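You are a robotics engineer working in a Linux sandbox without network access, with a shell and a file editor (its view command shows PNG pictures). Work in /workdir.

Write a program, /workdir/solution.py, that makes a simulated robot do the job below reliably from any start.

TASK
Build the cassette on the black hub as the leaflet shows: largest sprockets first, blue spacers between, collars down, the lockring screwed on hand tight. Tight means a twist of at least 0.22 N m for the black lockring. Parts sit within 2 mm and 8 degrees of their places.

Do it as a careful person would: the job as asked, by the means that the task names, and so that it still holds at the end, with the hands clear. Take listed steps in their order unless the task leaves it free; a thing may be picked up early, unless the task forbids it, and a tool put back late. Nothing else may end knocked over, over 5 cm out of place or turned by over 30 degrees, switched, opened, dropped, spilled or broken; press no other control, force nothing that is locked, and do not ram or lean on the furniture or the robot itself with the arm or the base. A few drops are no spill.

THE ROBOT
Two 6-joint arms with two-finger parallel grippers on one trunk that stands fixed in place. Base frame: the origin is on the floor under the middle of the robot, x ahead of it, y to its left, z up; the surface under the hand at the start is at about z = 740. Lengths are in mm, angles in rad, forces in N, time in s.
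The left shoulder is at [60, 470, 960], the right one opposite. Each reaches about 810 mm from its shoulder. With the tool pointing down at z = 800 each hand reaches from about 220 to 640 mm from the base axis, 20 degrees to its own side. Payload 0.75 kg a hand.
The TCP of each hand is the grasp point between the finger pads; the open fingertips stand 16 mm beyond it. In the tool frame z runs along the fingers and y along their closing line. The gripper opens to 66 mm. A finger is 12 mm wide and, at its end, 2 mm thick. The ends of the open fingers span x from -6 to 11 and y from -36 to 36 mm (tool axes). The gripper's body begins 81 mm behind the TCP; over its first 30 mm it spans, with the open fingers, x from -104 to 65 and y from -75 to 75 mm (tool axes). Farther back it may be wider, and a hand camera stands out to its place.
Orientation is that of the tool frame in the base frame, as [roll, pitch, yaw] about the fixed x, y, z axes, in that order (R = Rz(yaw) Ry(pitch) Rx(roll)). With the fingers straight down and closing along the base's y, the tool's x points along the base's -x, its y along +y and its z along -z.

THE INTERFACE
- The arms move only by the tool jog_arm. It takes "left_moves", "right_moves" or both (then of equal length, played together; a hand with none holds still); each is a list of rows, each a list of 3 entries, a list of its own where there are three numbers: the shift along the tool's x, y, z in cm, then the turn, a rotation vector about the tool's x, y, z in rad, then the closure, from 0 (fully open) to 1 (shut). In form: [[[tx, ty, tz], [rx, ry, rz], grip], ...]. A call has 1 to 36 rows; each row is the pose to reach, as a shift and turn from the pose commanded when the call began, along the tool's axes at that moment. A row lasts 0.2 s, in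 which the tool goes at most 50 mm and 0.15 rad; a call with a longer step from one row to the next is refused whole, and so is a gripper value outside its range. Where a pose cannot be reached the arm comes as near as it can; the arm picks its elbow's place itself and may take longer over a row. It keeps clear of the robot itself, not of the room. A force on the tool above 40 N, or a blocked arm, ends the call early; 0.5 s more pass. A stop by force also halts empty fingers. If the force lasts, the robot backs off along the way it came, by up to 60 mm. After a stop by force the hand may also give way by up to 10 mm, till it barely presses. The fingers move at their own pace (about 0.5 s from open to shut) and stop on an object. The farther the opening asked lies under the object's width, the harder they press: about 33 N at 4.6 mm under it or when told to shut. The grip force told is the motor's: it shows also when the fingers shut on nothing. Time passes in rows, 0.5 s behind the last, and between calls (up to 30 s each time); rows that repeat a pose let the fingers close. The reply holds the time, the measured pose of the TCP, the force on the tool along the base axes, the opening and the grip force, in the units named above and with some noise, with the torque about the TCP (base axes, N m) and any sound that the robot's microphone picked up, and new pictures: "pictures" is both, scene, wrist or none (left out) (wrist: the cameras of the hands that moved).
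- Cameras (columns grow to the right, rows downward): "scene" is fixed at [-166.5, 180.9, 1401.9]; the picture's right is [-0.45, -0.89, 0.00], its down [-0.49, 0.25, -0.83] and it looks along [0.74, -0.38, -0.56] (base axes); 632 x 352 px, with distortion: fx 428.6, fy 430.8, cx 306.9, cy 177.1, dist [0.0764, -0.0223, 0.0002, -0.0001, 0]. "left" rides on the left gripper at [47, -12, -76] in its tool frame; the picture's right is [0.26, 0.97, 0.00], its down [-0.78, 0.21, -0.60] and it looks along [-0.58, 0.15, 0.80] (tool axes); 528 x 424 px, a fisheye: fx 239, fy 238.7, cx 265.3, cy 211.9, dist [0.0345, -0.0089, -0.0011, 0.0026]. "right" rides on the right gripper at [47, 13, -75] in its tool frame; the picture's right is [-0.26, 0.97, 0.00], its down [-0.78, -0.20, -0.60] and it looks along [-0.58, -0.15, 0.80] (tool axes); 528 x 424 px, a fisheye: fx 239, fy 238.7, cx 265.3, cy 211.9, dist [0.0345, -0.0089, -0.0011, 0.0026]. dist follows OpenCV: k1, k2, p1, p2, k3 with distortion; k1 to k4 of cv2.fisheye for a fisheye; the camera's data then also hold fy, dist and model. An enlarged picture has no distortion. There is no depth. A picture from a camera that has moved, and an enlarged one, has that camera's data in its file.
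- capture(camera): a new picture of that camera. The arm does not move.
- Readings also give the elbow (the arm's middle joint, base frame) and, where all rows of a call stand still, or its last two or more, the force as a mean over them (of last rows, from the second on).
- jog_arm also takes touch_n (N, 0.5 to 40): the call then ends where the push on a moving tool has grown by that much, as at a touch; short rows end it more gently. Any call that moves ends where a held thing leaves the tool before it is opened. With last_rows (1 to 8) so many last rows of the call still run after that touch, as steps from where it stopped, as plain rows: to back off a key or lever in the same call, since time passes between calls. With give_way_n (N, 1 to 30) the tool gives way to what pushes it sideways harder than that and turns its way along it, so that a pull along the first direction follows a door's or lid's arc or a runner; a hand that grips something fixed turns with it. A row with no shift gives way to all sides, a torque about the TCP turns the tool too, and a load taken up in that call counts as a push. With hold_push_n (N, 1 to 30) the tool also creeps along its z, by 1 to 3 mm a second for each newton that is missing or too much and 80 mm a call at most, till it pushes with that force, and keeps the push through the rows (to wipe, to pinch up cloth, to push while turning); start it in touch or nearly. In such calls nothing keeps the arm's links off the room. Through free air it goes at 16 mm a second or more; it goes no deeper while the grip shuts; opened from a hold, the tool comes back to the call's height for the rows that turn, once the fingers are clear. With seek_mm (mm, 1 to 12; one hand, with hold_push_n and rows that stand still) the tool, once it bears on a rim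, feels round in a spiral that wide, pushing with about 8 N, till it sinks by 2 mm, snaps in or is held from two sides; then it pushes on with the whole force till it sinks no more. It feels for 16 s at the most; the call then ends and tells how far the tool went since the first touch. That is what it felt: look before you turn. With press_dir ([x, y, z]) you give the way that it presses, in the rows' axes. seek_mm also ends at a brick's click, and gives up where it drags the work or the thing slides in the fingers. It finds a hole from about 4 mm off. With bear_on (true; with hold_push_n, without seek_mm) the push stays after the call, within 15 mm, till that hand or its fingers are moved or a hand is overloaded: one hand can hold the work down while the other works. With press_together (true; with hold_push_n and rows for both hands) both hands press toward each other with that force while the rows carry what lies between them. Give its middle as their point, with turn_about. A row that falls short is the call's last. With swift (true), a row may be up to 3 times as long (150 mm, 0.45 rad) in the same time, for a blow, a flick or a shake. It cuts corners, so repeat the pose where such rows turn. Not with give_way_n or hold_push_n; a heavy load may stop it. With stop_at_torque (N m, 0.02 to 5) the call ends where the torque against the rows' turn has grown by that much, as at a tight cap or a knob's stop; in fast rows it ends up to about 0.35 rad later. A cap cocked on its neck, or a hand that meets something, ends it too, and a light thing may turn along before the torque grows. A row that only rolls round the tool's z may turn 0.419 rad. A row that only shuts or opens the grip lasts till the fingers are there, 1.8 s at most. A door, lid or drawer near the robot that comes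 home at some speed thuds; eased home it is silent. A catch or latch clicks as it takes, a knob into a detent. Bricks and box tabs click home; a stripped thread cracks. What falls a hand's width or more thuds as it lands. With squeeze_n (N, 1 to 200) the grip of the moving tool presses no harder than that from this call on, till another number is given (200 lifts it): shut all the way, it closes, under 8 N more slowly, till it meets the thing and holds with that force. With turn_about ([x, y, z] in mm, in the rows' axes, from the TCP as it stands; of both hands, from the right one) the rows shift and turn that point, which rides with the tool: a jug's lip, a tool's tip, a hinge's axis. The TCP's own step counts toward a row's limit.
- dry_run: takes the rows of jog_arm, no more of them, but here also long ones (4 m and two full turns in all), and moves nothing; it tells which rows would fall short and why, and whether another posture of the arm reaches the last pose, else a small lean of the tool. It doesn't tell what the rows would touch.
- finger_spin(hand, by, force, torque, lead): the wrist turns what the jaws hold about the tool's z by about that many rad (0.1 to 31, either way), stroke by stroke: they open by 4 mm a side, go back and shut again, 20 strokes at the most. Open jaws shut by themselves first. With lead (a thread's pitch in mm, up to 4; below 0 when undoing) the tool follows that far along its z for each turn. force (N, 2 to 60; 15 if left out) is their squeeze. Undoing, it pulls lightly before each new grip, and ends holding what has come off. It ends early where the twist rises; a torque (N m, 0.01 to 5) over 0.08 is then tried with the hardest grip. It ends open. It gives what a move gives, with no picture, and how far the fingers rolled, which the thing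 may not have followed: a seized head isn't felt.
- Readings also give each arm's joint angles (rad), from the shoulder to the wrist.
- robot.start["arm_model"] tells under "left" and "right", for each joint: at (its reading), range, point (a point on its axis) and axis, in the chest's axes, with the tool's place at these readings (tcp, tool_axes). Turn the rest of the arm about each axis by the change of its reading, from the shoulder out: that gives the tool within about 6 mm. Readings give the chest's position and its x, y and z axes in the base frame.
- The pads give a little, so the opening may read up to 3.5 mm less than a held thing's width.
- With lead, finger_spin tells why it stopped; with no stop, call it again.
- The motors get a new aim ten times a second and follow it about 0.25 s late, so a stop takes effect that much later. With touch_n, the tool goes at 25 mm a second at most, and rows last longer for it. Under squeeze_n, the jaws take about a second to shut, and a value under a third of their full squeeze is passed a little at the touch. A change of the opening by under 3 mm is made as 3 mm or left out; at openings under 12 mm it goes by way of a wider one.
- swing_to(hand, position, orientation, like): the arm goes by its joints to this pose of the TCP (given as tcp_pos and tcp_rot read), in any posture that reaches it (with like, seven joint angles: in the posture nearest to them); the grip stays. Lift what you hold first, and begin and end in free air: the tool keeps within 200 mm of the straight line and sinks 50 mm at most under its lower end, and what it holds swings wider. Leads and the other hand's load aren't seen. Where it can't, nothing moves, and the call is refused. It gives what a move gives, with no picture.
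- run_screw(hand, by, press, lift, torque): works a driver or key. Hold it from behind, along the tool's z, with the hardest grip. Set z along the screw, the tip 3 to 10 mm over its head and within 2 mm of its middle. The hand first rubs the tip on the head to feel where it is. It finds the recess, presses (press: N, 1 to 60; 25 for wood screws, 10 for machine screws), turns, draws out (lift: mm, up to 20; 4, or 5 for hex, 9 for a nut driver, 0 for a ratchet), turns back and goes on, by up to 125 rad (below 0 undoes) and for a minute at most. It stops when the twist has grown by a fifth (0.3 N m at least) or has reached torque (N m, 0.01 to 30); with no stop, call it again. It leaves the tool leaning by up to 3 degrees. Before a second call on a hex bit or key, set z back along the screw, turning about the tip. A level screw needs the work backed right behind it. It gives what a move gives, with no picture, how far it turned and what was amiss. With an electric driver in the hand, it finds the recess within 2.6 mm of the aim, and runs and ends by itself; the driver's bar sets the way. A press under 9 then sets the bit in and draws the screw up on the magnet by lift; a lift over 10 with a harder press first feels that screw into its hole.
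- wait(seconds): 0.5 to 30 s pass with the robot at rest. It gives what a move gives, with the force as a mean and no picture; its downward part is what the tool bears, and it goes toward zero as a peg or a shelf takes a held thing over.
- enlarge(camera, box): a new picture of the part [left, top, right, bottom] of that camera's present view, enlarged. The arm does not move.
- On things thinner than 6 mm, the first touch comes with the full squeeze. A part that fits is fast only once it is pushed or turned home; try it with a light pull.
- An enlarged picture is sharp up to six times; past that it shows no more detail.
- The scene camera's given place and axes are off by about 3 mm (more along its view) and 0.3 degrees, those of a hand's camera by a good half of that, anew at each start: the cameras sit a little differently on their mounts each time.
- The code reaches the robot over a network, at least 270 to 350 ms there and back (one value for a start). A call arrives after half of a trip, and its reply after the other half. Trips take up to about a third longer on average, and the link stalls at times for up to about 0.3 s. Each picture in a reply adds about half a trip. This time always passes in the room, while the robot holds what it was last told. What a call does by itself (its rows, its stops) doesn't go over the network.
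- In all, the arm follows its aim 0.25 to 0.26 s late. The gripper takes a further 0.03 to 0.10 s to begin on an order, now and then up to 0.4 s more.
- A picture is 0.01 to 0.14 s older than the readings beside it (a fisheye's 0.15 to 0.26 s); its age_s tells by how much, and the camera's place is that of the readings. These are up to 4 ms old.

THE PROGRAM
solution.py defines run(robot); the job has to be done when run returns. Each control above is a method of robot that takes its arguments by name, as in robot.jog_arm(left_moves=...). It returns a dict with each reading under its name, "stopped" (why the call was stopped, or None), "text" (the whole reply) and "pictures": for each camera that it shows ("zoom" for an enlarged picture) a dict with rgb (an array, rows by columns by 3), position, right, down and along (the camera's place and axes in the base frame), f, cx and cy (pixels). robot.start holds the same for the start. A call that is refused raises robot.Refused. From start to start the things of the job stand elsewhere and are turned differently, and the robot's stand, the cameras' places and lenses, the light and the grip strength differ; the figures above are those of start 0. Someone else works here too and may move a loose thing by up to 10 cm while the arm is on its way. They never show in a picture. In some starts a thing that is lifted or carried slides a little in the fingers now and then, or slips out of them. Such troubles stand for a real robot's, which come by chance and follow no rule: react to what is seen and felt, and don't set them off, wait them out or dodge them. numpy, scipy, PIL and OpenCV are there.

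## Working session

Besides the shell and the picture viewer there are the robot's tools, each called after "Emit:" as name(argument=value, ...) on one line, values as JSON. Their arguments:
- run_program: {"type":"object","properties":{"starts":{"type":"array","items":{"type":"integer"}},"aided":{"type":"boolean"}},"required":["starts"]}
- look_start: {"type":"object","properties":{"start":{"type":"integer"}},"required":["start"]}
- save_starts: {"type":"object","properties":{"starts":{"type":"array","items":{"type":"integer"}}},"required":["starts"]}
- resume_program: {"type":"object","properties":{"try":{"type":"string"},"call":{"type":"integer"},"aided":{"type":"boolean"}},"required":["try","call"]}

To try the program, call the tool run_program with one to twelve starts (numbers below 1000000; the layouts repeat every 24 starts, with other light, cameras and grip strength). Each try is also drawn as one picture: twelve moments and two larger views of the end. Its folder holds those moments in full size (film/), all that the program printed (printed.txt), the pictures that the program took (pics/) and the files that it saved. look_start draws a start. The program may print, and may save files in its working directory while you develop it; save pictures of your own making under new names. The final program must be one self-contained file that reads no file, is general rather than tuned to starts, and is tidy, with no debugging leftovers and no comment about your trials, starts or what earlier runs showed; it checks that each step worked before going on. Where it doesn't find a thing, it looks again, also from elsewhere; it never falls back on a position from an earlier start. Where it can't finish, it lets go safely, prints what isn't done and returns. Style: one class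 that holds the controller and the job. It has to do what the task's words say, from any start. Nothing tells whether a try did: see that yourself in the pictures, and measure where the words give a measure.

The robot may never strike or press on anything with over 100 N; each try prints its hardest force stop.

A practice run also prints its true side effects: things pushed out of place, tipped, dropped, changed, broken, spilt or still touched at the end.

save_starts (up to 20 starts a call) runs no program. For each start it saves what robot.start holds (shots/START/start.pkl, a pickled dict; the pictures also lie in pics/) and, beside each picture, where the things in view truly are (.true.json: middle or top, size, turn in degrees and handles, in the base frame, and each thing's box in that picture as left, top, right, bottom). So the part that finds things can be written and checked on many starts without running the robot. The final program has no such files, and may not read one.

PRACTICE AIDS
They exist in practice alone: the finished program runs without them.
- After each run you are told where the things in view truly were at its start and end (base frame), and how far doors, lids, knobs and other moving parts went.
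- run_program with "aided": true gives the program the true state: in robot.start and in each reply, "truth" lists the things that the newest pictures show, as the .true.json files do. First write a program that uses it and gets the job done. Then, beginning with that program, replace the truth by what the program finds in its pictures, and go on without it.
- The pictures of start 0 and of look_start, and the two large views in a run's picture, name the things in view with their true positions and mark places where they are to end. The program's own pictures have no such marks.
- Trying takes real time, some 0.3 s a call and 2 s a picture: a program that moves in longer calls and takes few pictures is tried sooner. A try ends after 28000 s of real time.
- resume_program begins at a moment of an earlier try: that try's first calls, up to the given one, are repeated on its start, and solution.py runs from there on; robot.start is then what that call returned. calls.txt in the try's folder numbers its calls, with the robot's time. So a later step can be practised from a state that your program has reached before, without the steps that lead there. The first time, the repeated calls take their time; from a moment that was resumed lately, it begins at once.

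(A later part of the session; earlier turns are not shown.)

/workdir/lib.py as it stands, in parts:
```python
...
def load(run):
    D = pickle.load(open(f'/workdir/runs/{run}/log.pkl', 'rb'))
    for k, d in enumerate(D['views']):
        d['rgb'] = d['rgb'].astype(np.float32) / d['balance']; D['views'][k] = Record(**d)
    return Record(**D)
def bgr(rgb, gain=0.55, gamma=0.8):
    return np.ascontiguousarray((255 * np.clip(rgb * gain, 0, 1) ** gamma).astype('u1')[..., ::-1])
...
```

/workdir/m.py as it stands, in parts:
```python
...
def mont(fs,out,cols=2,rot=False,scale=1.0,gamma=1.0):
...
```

```bash
cd /workdir && cat src/m_job.py src/z_dev.py
```

```text
# ---------------------------------------------------------------- the robot and the job

POINT_DOWN = turn_y(np.pi)
OPEN_WIDTH = 66.0
# How far each joint hangs from its aim at rest, and how far it trails while it moves.
SAG = np.array([0.0, 0.175, 0.11, 0.0, 0.0, 0.0]) * DEG
FRICTION = np.array([0.15, 0.15, 0.09, 0.2, 0.25, 0.2]) * DEG


class CassetteJob:
    """Holds the robot, what is known about the bench and the arms, and the steps of the job."""

    def __init__(self, robot):
        self.robot = robot
        self.reply = robot.start
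        self.errors = {hand: ERROR_MEAN.copy() for hand in SIDE}
        self.places = {}
        self.parts = cassette_parts()
        self.hub = None
        self.random = np.random.default_rng(0)
        for part in self.parts:
            part.state = 'home'
        self.arms = {}
        for hand in SIDE:
            q = read_joints(hand, robot.start)
            self.arms[hand] = Record(q=q, aim=q.copy(), closure=0.0, in_step=False,
                                     offset=np.zeros(6), load=None,
                                     mount=inverse(forward(hand, q)) @ picture_pose(robot.start["pictures"][hand]))

    # ------------------------------------------------------------ moving

    def note(self, reply):
        self.reply = reply
        for hand, arm in self.arms.items():
            arm.q = read_joints(hand, reply)
        return reply

    def tool(self, hand):
        return true_tool(hand, self.arms[hand].q, self.errors[hand])

    def joints(self, hand, T):
        return true_joints(hand, T, self.errors[hand])

    def lag_scale(self, hand, q):
        """Friction and sag at the shoulder and the elbow grow with the weight that they bear."""
        return np.r_[1.0, np.maximum(weight_torques(hand, q), 1.0), 1.0, 1.0, 1.0]

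    def play(self, hand, aims, **options):
        """Sends the arm through these joint aims, one a row.  False if a call ended early."""
        arm = self.arms[hand]
        for k in range(0, len(aims), 18):
            part, origin = aims[k:k + 18], inverse(forward(hand, arm.aim))
            steps = [origin @ forward(hand, aim) for aim in part]
            rows = [[(step[:3, 3] / 10).tolist(), rotvec(step).tolist(), arm.closure] for step in steps]
            reply = self.note(self.robot.jog_arm(**{hand + "_moves": rows}, **options))
            arm.aim = part[-1]
            if reply["stopped"] or any("out of reach" in key for key in reply):
                arm.aim = self.resting_aim(hand, arm.q)
                arm.in_step = False
                return False
        return True

    def take_step(self, hand):
        """Gives the arm an absolute aim, so that later relative rows start from a known one."""
        arm = self.arms[hand]
        T = forward(hand, arm.aim)
        self.note(self.robot.swing_to(hand=hand, position=T[:3, 3].tolist(), like=np.insert(arm.aim, 2, 0).tolist(),
                                      orientation=Rotation.from_matrix(T[:3, :3]).as_euler("xyz").tolist()))
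        arm.in_step = True

    def follow(self, hand, path, rest=True):
        """Makes the joints themselves run through path: each aim leads its joint by the lag that friction causes."""
        arm = self.arms[hand]
        aims, before, way = [], arm.q, np.zeros(6)
        for q in path:
            way = np.where(np.abs(q - before) > 2e-4, np.sign(q - before), way)
            lead = (way * FRICTION - SAG) * self.lag_scale(hand, q) - arm.offset
            aims += [q + lead] if aims else [before + lead, q + lead]
            before = q
        if rest:
            aims += [aims[-1], self.resting_aim(hand, path[-1])]
        return self.play(hand, self.spaced(hand, [arm.aim] + aims))

    def resting_aim(self, hand, q):
        return q - SAG * self.lag_scale(hand, q) - self.arms[hand].offset

    def pause(self, seconds):
        return self.note(self.robot.wait(seconds=seconds))

    @staticmethod
    def spaced(hand, aims):
        """The aims after the first, with more put between those that are too far apart for one row."""
        out = []
        for a, b in zip(aims, aims[1:]):
            step = inverse(forward(hand, a)) @ forward(hand, b)
            count = int(max(np.linalg.norm(step[:3, 3]) / 42, np.linalg.norm(rotvec(step)) / 0.135)) + 1
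            out += [a + (b - a) * (k + 1) / count for k in range(count)]
        return out

    def swing(self, hand, q, pace=1.0):
        """Goes to q along a straight line of the joints, starting and ending gently."""
        start = self.arms[hand].q
        poses = [forward(hand, start + (q - start) * share) for share in np.linspace(0, 1, 9)]
        steps = [inverse(a) @ b for a, b in zip(poses, poses[1:])]
        longest = max(max(np.linalg.norm(s[:3, 3]) / 36, np.linalg.norm(rotvec(s)) / 0.125) for s in steps)
        count = int(max(8 * longest, np.abs(q - start).max() / 0.14) / pace) + 1
        shares = np.cumsum(np.r_[0.3, 0.7, np.ones(count - 1), 0.6, 0.25, 0.08])
        return self.follow(hand, [start + (q - start) * share / shares[-1] for share in shares])

    def glide(self, hand, goal, step=5.0, **options):
        """Takes the tool straight to goal, by so many mm a row."""
        start = self.tool(hand)
        off = inverse(start) @ goal
        count = int(max(np.linalg.norm(off[:3, 3]), 200 * np.linalg.norm(rotvec(off))) / step) + 1
        path = [self.joints(hand, blend(start, goal, (k + 1) / count)) for k in range(count)]
        return self.follow(hand, path, **options)

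    def grip(self, hand, width, **options):
        arm = self.arms[hand]
        arm.closure = float(np.clip(1 - width / OPEN_WIDTH, 0, 1))
        self.play(hand, [arm.aim] * 3, **options)
        return self.reply[hand + "_opening"]

    def obstacles(self, hand):
        """Balls that cover the hub, the parts and the other arm."""
        other = "left" if hand == "right" else "right"
        balls = [self.body(other, self.arms[other].q)]
        if self.hub is not None:
            balls.append([[*carry(self.hub, (0, 0, -z)), r] for z, r in ((10, 20), (40, 30), (75, 30), (115, 45))])
        for part in self.parts:
            if part.state == "home" and part.slab in self.places:
                balls.append(part_balls(part, slab_pose(self.places[part.slab]) @ part.home))
            elif part.state == "fitted":
                balls.append(part_balls(part, part.pose))
        return np.vstack(balls)

    def body(self, hand, q):
        arm = self.arms[hand]
        balls = arm_balls(hand, q, self.errors[hand], self.reply[hand + "_opening"])
        if arm.load is None:
            return balls
        return np.vstack([balls, part_balls(arm.load, true_tool(hand, q, self.errors[hand]) @ arm.load.held)])

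    def travel(self, hand, goal):
        """Swings the arm to the joints goal, by way of a detour if the straight way is not clear."""
        others, start = self.obstacles(hand), self.arms[hand].q
        ends = [clearance(self.body(hand, q), others) - 3 for q in (start, goal)]

        def shortfall(stops):
            path = [a + (b - a) * share for a, b in zip(stops, stops[1:])
                    for share in np.linspace(0, 1, 4 + int(np.abs(b - a).max() / 0.07))]
            return max(min(25, ends[0] + 60 * np.abs(q - start).max(), ends[1] + 60 * np.abs(q - goal).max())
                       - clearance(self.body(hand, q), others) for q in path)

        def raised(q, height):
            return q - np.r_[0, height / 550, 0, 0, 0, 0]

        park = self.park_joints(hand)
        routes = [[]] + [[raised(q, h) for q in via] for h in (50, 110, 200) for via in ([goal], [start], [start, goal])]
        routes += [[park], [raised(start, 80), park, raised(goal, 80)]]
        best = None
        for via in routes:
            lack = shortfall([start] + via + [goal])
            if best is None or lack < best[0]:
                best = (lack, via)
            if lack <= 0:
                break
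        self.last_route = best
        return all(self.swing(hand, q) for q in best[1] + [goal])

    def park_joints(self, hand):
        return joints_for(hand, shift(300, -420 * SIDE[hand], 1080) @ POINT_DOWN)

    # ------------------------------------------------------------ looking

    def camera(self, hand):
        arm = self.arms[hand]
        return self.tool(hand) @ nudged(arm.mount, self.errors[hand][14:20])

    def look(self, hand):
        arm = self.arms[hand]
        view = make_view(self.robot.capture(camera=hand)["pictures"][hand], hand, arm.q)
        arm.balance, arm.lens = view.balance, view
        view.T = true_camera(view, self.errors[hand])
        return view

    def zoom(self, hand, point, radius):
        """An enlarged picture of the ball of this radius about point."""
        arm = self.arms[hand]
        T = self.camera(hand)
        sight = unit(point - T[:3, 3])
        across = unit(np.cross(sight, T[:3, 1]))
        angles = np.arange(8)[:, None] * np.pi / 4
        pixels = project(arm.lens, point + radius * (np.cos(angles) * across + np.sin(angles) * np.cross(sight, across)), T)
        size = np.array(arm.lens.rgb.shape[1::-1])
        box = np.r_[np.clip(pixels.min(0), 0, size - 40), np.clip(pixels.max(0), 40, size)]
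        picture = self.robot.enlarge(camera=hand, box=[int(round(v)) for v in box])["pictures"]["zoom"]
        view = make_view(picture, hand, arm.q, arm.balance)
        view.T = true_camera(view, self.errors[hand])
        return view

    def look_joints(self, hand, point, sight, distance, roll=0.0, above=0.0):
        """Joints that put the camera so far from point, looking along sight with point above the picture's middle."""
        sight = unit(sight)
        across = unit(np.cross(sight, (0.3, 0.2, 0.1)))
        eye = pose(np.c_[across, np.cross(sight, across), sight], point - distance * sight)
        to_tool = turn((-above, 0, 0)) @ inverse(self.arms[hand].mount)
        options = [self.joints(hand, eye @ turn_z(angle) @ to_tool) for angle in np.arange(0, 360, 6) * DEG]
        options = [q for q in options if joint_margin(q) > 0.12 and abs(q[3]) < 2]
        return min(options, key=lambda q: abs(q[5] - roll) + 0.4 * abs(q[3]), default=None)

    def survey(self):
        """Finds the board, the holder and the hub's foot, and calibrates each arm on them."""
        views = []
        for hand in ("left", "right"):
            self.take_step(hand)
        self.swing("left", self.park_joints("left"))
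        self.swing("right", self.joints("right", shift(350, -140, 1080) @ POINT_DOWN))
        views.append(self.look("right"))
        self.places = find_slabs(views)
        adjust_bench(views, self.places, self.errors, (12, 8, 5, 3))
        foot = slab_pose(self.places["foot"])[:3, 3]
        for hand, name in (("right", "board"), ("left", "holder")):
            point = (foot + slab_pose(self.places[name])[:3, 3]) / 2
            out = unit((point - shoulder(hand)) * (1, 1, 0))
            side = np.cross(UP, out) * SIDE[hand]
            for lean, sideways, distance, roll in ((0.3, 0, 340, 0), (0.5, 0.5, 340, 1.3), (1.1, 0, 340, 0.2),
                                                   (0.5, -0.5, 340, -1.3), (0.15, 0, 300, -2.2)):
                q = self.look_joints(hand, point, lean * out + sideways * side - UP, distance, roll, 18 * DEG)
                if q is None:
                    continue
                self.swing(hand, q)
                views.append(self.look(hand))
                align_view(views[-1], self.places)
                self.seen = adjust_bench(views, self.places, self.errors, (8, 4, 2.5))
            self.swing(hand, self.park_joints(hand))


import pickle, traceback
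np.set_printoptions(linewidth=200, suppress=True, precision=3)
LOG = []
OUT = open('dev.txt', 'w')
def say(*a):
    print(*a, file=OUT, flush=True)
class Spy:
    def __init__(self, robot):
        self._r = robot; self.start = robot.start; self.Refused = robot.Refused; self.n = 0
    def __getattr__(self, name):
        def call(**k):
            r = getattr(self._r, name)(**k); self.n += 1
            LOG.append((name, k, {a: b for a, b in r.items() if a not in ('text', 'pictures')}))
            if r.get('stopped') or any('reach' in a for a in r): say('call', self.n, name, 'STOP', r.get('stopped'), [(a, r[a]) for a in r if 'reach' in a])
            return r
        return call
VIEWS = []
def dev(job_steps):
    def run(robot):
        job = CassetteJob(Spy(robot))
        for name in ('look', 'zoom'):
            def wrapped(*a, _f=getattr(job, name), **k):
                v = _f(*a, **k); d = dict(vars(v)); d['rgb'] = np.clip(v.rgb * v.balance + 0.5, 0, 255).astype('u1'); d['call'] = job.robot.n
                d['tools'] = {h: job.tool(h) for h in SIDE}; d['open'] = {h: job.reply[h + '_opening'] for h in SIDE}
                VIEWS.append(d); return v
            setattr(job, name, wrapped)
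        try:
            job_steps(job)
        except Exception:
            print(traceback.format_exc()[-1500:])
        pickle.dump(dict(log=LOG, views=VIEWS, errors=job.errors, places=job.places), open('log.pkl', 'wb'))
    return run
```

```bash
cd /workdir && cat x3.py geo.py lib.py build.py lay.py m.py
```

```text
import time
def settle(j, hand, G, n=3, wait=3):
    for i in range(n):
        j.glide(hand, G, 4); j.pause(wait); A = j.tool(hand); a = j.arms[hand]
        e = a.q - j.joints(hand, G)
        say('  settle', hand, A[:3, 3] - G[:3, 3], rotvec(A @ inverse(G)) / DEG, e / DEG, a.offset / DEG)
        a.offset += 0.5 * e
def view_from(j, hand, P, sight, d, above=22):
    others = j.obstacles(hand)
    opts = [j.look_joints(hand, P, sight, d, roll, above * DEG) for roll in (0, 0.8, -0.8, 1.6, -1.6, 2.6, -2.6)]
    opts = [q for q in opts if q is not None and clearance(j.body(hand, q), others) > 15]
    if not opts: say('no view', hand, sight); return False
    j.travel(hand, opts[0]); say('route', j.last_route[0], len(j.last_route[1])); j.pause(0.5); return True
def steps(j):
    t0 = time.time()
    j.survey(); say(j.places, time.time() - t0, j.reply['t'])
    j.hub = slab_pose(j.places['foot']) @ shift(0, 0, 152); P = j.hub[:3, 3]
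    for hand, sight in (('right', (0, 0, -1)), ('right', (0.5, 0.6, -1))):
        if hand == 'left' and sight[0] == 0.6: j.travel('right', j.park_joints('right'))
        if view_from(j, hand, P, sight, 150): j.zoom(hand, P - 10 * UP, 36); VIEWS[-1]['tag'] = 'hub'
    j.travel('left', j.park_joints('left'))
    H = slab_pose(j.places['holder']); u = H[:3, 0]
    for n, part in enumerate(j.parts):
        T = slab_pose(j.places[part.slab]) @ part.home; C = T[:3, 3]; hand = part.hand; arm = j.arms[hand]
        if part.name in ('second spacer', 'third spacer'): continue
        say(part.name, time.time() - t0, j.reply['t'])
        if hand == 'left':
            if view_from(j, hand, C, u - 0.9 * UP, 190): j.zoom(hand, C, part.radius + 8); VIEWS[-1]['tag'] = 'side ' + part.name
            zt = -UP * np.cos(0.6) + np.sin(0.6) * H[:3, 1]
            G = min((pose(np.c_[np.cross(s * u, zt), s * u, zt], C - (part.grip + 16) * zt) for s in (1, -1)), key=lambda G: abs(j.joints(hand, G)[5]))
            j.grip(hand, 26); up = part.radius - part.grip + 15
        else:
            v = slab_pose(j.places['board'])[:3, 1]
            z = {'spacer': 11, 'sprocket': 12, 'lockring': 14}[part.kind]
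            G = min((pose(np.c_[np.cross(s * v, -UP), s * v, -UP], C) @ turn_y(-0.17) @ shift(-2, 0, -z) for s in (1, -1)), key=lambda G: abs(j.joints(hand, G)[5]))
            j.grip(hand, 66); up = 30
        j.travel(hand, j.joints(hand, G @ shift(0, 0, -up))); say('route', j.last_route[0], len(j.last_route[1]))
        settle(j, hand, G @ shift(0, 0, -up), 2)
        j.zoom(hand, C, part.radius + 8); VIEWS[-1]['tag'] = 'above ' + part.name
        settle(j, hand, G, 2)
        say('grip', j.grip(hand, 0), j.reply[hand + '_gripper_force'])
        part.held = inverse(j.tool(hand)) @ T; part.state = 'held'; arm.load = part
        j.look(hand); VIEWS[-1]['tag'] = 'gripped ' + part.name
        j.glide(hand, shift(0, 0, 55 if hand == 'left' else 30) @ G, 8); say('lifted', j.reply[hand + '_opening'], j.tool(hand)[:3, 3] - G[:3, 3])
        others = j.obstacles(hand)
        goals = [shift(0, 0, 22 if hand == 'left' else 18) @ j.hub @ turn_z(a * DEG) @ inverse(part.held) for a in range(0, 360, 10)]
        goals = [(G, j.joints(hand, G)) for G in goals]
        goals = [(G, q) for G, q in goals if joint_margin(q) > 0.15]
        G, q = max(goals, key=lambda g: min(clearance(j.body(hand, g[1])[:17], others), 30) - 5 * abs(g[1][5]) - 5 * abs(g[1][3]))
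        say('goal', q / DEG, clearance(j.body(hand, q), others))
        j.travel(hand, q); say('route', j.last_route[0], len(j.last_route[1])); settle(j, hand, G, 3)
        P = (G @ part.held)[:3, 3]
        if hand == 'left':
            j.look('left'); VIEWS[-1]['tag'] = 'own ' + part.name
            for sight in ((0, 0, -1), (0.2, 0.35, -1)):
                if view_from(j, 'right', P, sight, 150): j.zoom('right', P, part.radius + 8); VIEWS[-1]['tag'] = 'held ' + part.name; VIEWS[-1]['held'] = part.held
            j.travel('right', j.park_joints('right'))
        else:
            j.zoom('right', P - 8 * UP, 36); VIEWS[-1]['tag'] = 'held ' + part.name; VIEWS[-1]['held'] = part.held
            if view_from(j, 'left', P, (0.7, -0.6, -0.35), 170): j.zoom('left', P - 8 * UP, 40); VIEWS[-1]['tag'] = 'seen ' + part.name; VIEWS[-1]['held'] = part.held
            j.travel('left', j.park_joints('left'))
        j.travel(hand, j.joints(hand, shift(300, -SIDE[hand] * (300 + 15 * n), 900) @ POINT_DOWN)); j.grip(hand, 66); arm.load = None; part.state = 'gone'
        j.travel(hand, j.park_joints(hand))
run = dev(steps)
from lib import *
import core, time
P={p.name:p for p in cassette_parts()}
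def prep(v):
    mask_fingers(v,[c for h in SIDE for c in finger_corners(v.tools[h],v.open[h])]); return v
def draw(v,outline,T,s=1.0,reach=1.5):
    im=bgr(v.rgb); im=cv2.resize(im,None,fx=s,fy=s,interpolation=cv2.INTER_CUBIC)
    e=outline_edges(v,outline,T,reach); px=project(v,carry(T,e.points)); ok=e.seen&(np.abs(((px-e.pixels)*e.normals).sum(1))<0.8)
    dots(im,px[ok],(0,255,0),s,1); dots(im,px[~ok],(255,0,255),s,1); return im
def part_outlines(part):
    if part.kind=='sprocket': return sprocket_outlines(part.teeth)
    return (spacer_outline() if part.kind=='spacer' else lockring_outline()), np.zeros((0,4,3))
def items(runs):
    out=[]
    for r in runs:
        D=load(r)
        for v in D.views:
            tag=getattr(v,'tag',''); kind,_,name=tag.partition(' ')
            if kind=='hub': out.append(Record(v=prep(v),name='hub',kind=kind,T=slab_pose(D.places['foot'])@shift(0,0,152),run=r))
            elif kind in('side','held') or kind=='above' and v.hand=='right':
                part=P[name]
                if kind=='held' and v.open[part.hand]<0.3: continue
                T=v.tools[part.hand]@v.held if kind=='held' else slab_pose(D.places[part.slab])@part.home
                out.append(Record(v=prep(v),name=name,kind=kind,T=T,run=r))
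    return out
def outl(name): return hub_outlines() if name=='hub' else part_outlines(P[name])
if __name__=='__main__':
    I=items(['014_start0','015_start0','016_start4','016_start9']); ims=[]
    for it in I:
        t0=time.time(); a,b=outl(it.name); full=np.vstack([a,b]); v=it.v
        if it.name=='hub':
            T=match(v,a,deeper(v,it.T,np.arange(-9,9.1,1.5)),6); T=match(v,full,[T@turn_z(k*DEG) for k in range(-20,20,2)],0.4)
        else:
            T=match(v,full,[U@turn_z(k*DEG) for U in deeper(v,it.T,np.arange(-6,6.1,2)) for k in np.arange(-4,4.1,1)],5)
        tilt=0.002 if it.name=='hub' else 0.01
        it.F,it.score=refine([v],full,T,[2,2,2,tilt,tilt,0.05])
        d=inverse(it.T)@it.F
        print(it.run,it.kind,it.name,d[:3,3],rotvec(d)/DEG,round(it.score,2),round(time.time()-t0,1))
    pickle.dump([(it.F,it.score) for it in I],open('v/geo0.pkl','wb'))
    m.mont([draw(it.v,np.vstack(outl(it.name)),it.F) for it in I if it.run=='016_start9' and (it.name in('hub','sprocket cluster','21-tooth sprocket','first spacer','11-tooth sprocket','lockring'))][:12],'v/m.png',4,scale=0.75)
import pickle, numpy as np, cv2, m
from core import *
np.set_printoptions(linewidth=200, suppress=True, precision=2)
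def load(run):
    D = pickle.load(open(f'/workdir/runs/{run}/log.pkl', 'rb'))
    for k, d in enumerate(D['views']):
        d['rgb'] = d['rgb'].astype(np.float32) / d['balance']; D['views'][k] = Record(**d)
    return Record(**D)
def bgr(rgb, gain=0.55, gamma=0.8):
    return np.ascontiguousarray((255 * np.clip(rgb * gain, 0, 1) ** gamma).astype('u1')[..., ::-1])
def grid(im, half, step, every=10):
    for v in np.arange(-(half // every) * every, half + 1, every):
        p = int(round((v + half) / step)); c = (0, 255, 0) if v == 0 else (0, 200, 200) if v % (5 * every) == 0 else (90, 90, 0)
        o = im.copy(); cv2.line(o, (p, 0), (p, im.shape[0]), c, 1); cv2.line(o, (0, p), (im.shape[1], p), c, 1); im = cv2.addWeighted(o, 0.5, im, 0.5, 0)
    return im
def dots(im, px, c=(0, 255, 0), s=1.0, r=1):
    for p in px:
        if np.all(np.abs(p) < 5000): cv2.circle(im, tuple(int(round(v)) for v in ((p + 0.5) * s - 0.5) * 16), int(r * 16), c, -1, cv2.LINE_AA, 4)
    return im
import glob,sys
parts=sorted(glob.glob('/workdir/src/[a-y]_*.py'))
core=''.join(open(p).read() for p in parts)
open('/workdir/core.py','w').write(core)
if len(sys.argv)>1:
    open('/workdir/solution.py','w').write(core+''.join(open(p).read() for p in sys.argv[1:] if p!='final'))
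import json, glob, numpy as np
def layout(k):
    out = {}
    for f in sorted(glob.glob(f'/workdir/shots/{k}/pics/*.true.json')):
        for t in json.load(open(f))['things']: out.setdefault(t['name'], t)
    return out
import sys, cv2, numpy as np
def mont(fs,out,cols=2,rot=False,scale=1.0,gamma=1.0):
    ims=[cv2.imread(f) if isinstance(f,str) else f for f in fs]
    if rot: ims=[i[::-1,::-1] for i in ims]
    if scale!=1: ims=[cv2.resize(i,None,fx=scale,fy=scale,interpolation=cv2.INTER_AREA if scale<1 else cv2.INTER_CUBIC) for i in ims]
    H=max(i.shape[0] for i in ims); W=max(i.shape[1] for i in ims)
    rows=(len(ims)+cols-1)//cols
    M=np.zeros((rows*H,cols*W,3),np.uint8)
    for k,i in enumerate(ims): M[k//cols*H:k//cols*H+i.shape[0],k%cols*W:k%cols*W+i.shape[1]]=i
    if gamma!=1: M=(255*(M/255.)**gamma).astype(np.uint8)
    cv2.imwrite(out,M)
if __name__=='__main__':
    import argparse
    a=argparse.ArgumentParser(); a.add_argument('f',nargs='+'); a.add_argument('-o',default='v/m.png'); a.add_argument('-c',type=int,default=2); a.add_argument('-r',action='store_true'); a.add_argument('-s',type=float,default=1); a.add_argument('-g',type=float,default=1)
    a=a.parse_args(); mont(a.f,a.o,a.c,a.r,a.s,a.g)
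```

View /workdir/v/m.png

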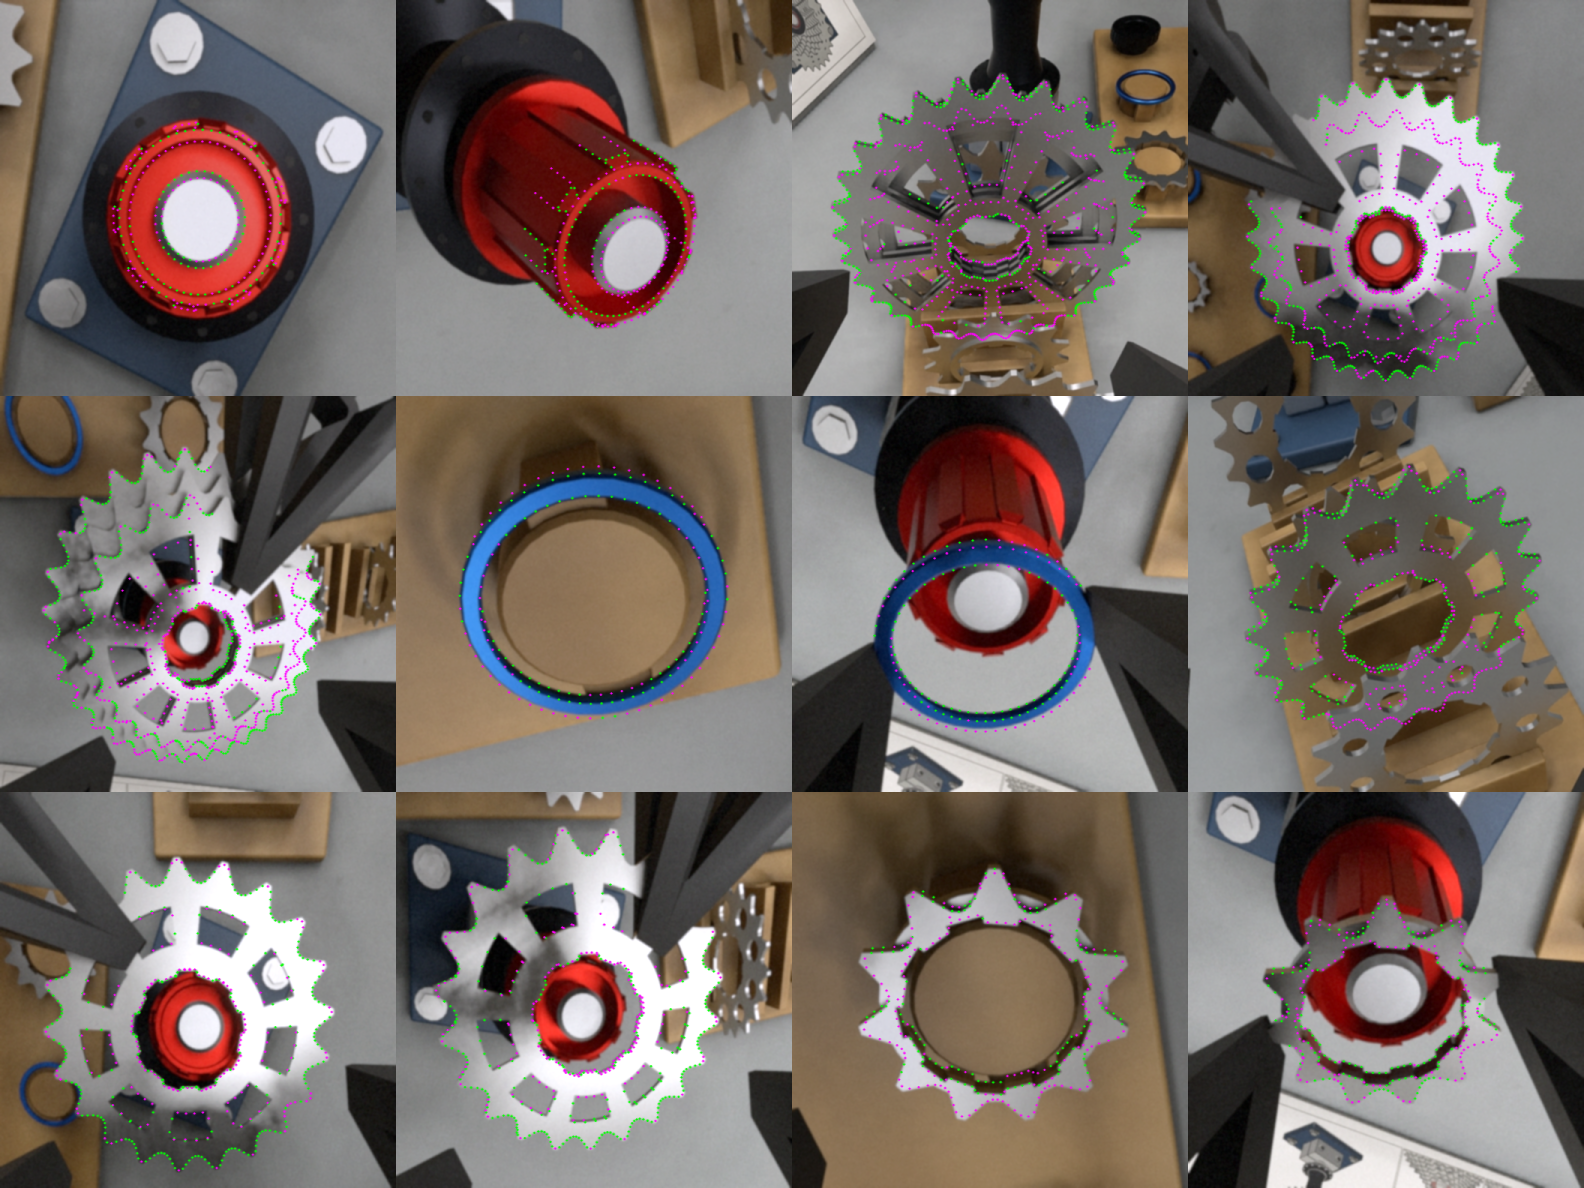

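View /workdir/start0/pics/000_scene.png

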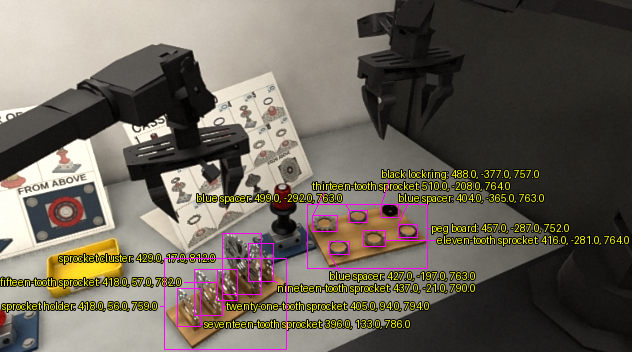

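```bash
cd /workdir && cat > t3.py <<'E'
from lib import *
ims=[]
for r in ('016_start9','015_start0'):
    D=load(r)
    print(r,[getattr(v,'tag','') for v in D.views if hasattr(v,'tag')])
    for v in D.views:
        t=getattr(v,'tag','')
        if t in ('above lockring','held lockring','seen lockring','seen first spacer','seen 11-tooth sprocket','seen 13-tooth sprocket','side 15-tooth sprocket','above 13-tooth sprocket'):
            im=bgr(v.rgb,0.7,0.55); cv2.putText(im,t,(5,15),0,0.5,(0,255,0)); ims.append(im)
m.mont(ims[:12],'v/m.png',4,scale=0.8)
E
python3 t3.py
```

```text
016_start9 ['hub', 'hub', 'side sprocket cluster', 'above sprocket cluster', 'gripped sprocket cluster', 'own sprocket cluster', 'held sprocket cluster', 'held sprocket cluster', 'above first spacer', 'gripped first spacer', 'held first spacer', 'seen first spacer', 'side 21-tooth sprocket', 'above 21-tooth sprocket', 'gripped 21-tooth sprocket', 'own 21-tooth sprocket', 'held 21-tooth sprocket', 'held 21-tooth sprocket', 'side 19-tooth sprocket', 'above 19-tooth sprocket', 'gripped 19-tooth sprocket', 'own 19-tooth sprocket', 'held 19-tooth sprocket', 'held 19-tooth sprocket', 'side 17-tooth sprocket', 'above 17-tooth sprocket', 'gripped 17-tooth sprocket', 'own 17-tooth sprocket', 'held 17-tooth sprocket', 'held 17-tooth sprocket', 'side 15-tooth sprocket', 'above 15-tooth sprocket', 'gripped 15-tooth sprocket', 'own 15-tooth sprocket', 'held 15-tooth sprocket', 'held 15-tooth sprocket', 'above 13-tooth sprocket', 'gripped 13-tooth sprocket', 'held 13-tooth sprocket', 'seen 13-tooth sprocket', 'above 11-tooth sprocket', 'gripped 11-tooth sprocket', 'held 11-tooth sprocket', 'seen 11-tooth sprocket', 'above lockring', 'gripped lockring', 'held lockring', 'seen lockring']
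015_start0 ['side sprocket cluster', 'above sprocket cluster', 'gripped sprocket cluster', 'own sprocket cluster', 'held sprocket cluster', 'above first spacer', 'gripped first spacer']
```

View /workdir/v/m.png

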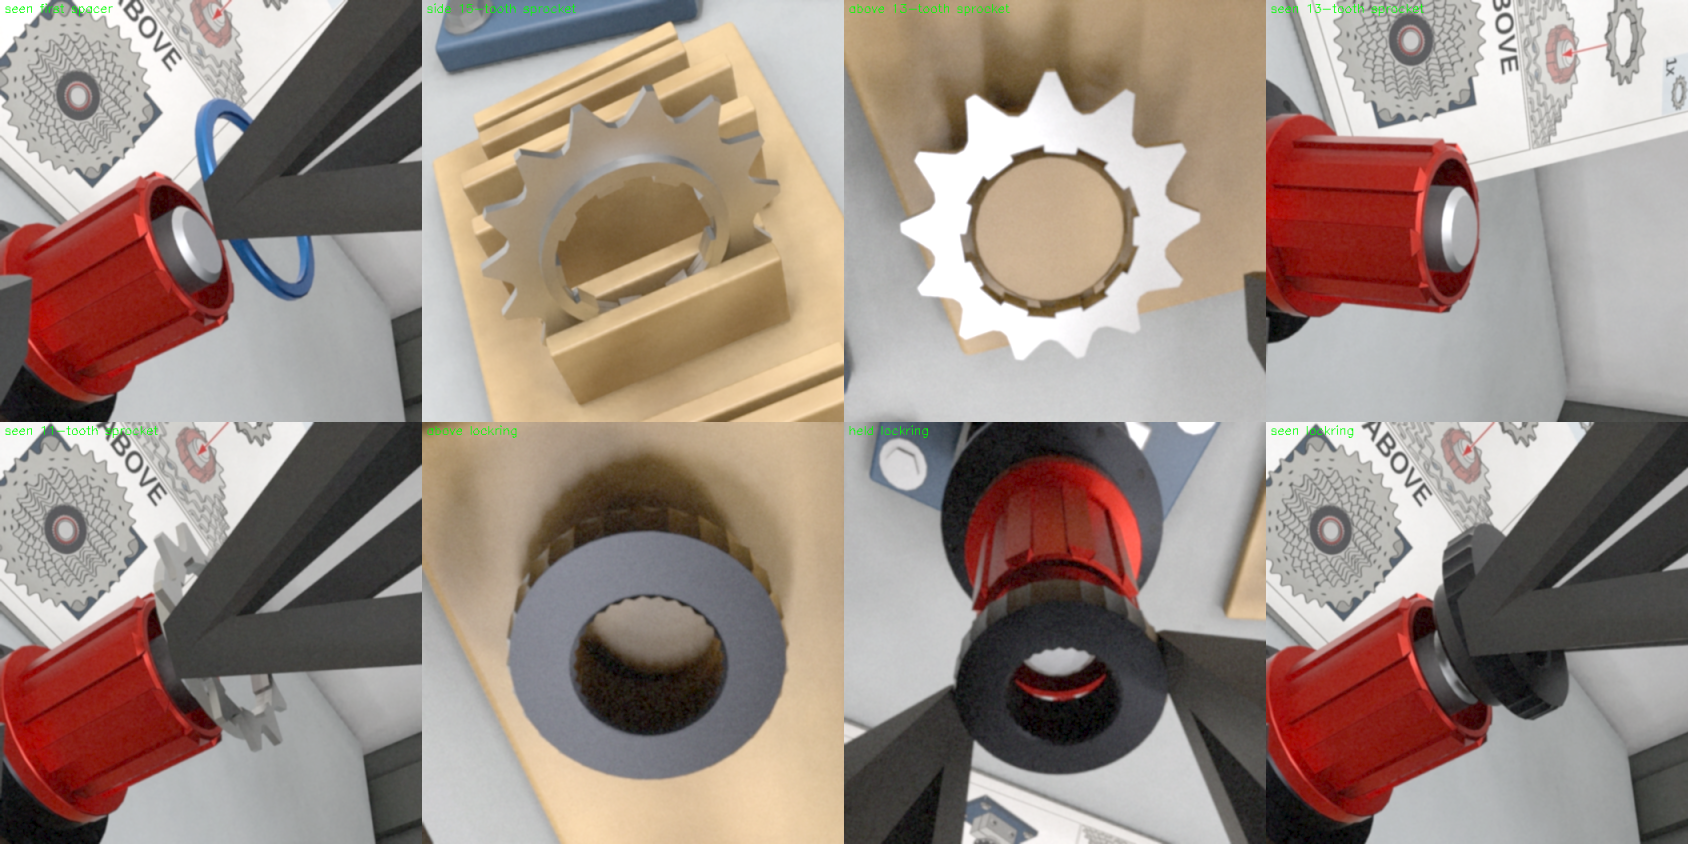

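```bash
cd /workdir && cat > t3.py <<'E'
from lib import *
ims=[]
for r,ts in (('016_start9',('above first spacer','seen first spacer','side sprocket cluster')),('016_start4',('above first spacer','held first spacer','side sprocket cluster'))):
    D=load(r)
    for v in D.views:
        t=getattr(v,'tag','')
        if t in ts:
            im=bgr(v.rgb,0.7,0.55); print(im.shape)
            if 'seen' in t: im=cv2.resize(im[100:400,150:450],None,fx=2,fy=2,interpolation=cv2.INTER_CUBIC)
            else: im=cv2.resize(im,None,fx=600/max(im.shape),fy=600/max(im.shape),interpolation=cv2.INTER_CUBIC)
            cv2.putText(im,t,(5,15),0,0.5,(0,255,0)); ims.append(im)
m.mont(ims[:12],'v/m.png',3)
E
python3 t3.py
```

```text
(528, 528, 3)
(528, 528, 3)
(528, 528, 3)
(528, 528, 3)
(528, 528, 3)
(528, 528, 3)
```

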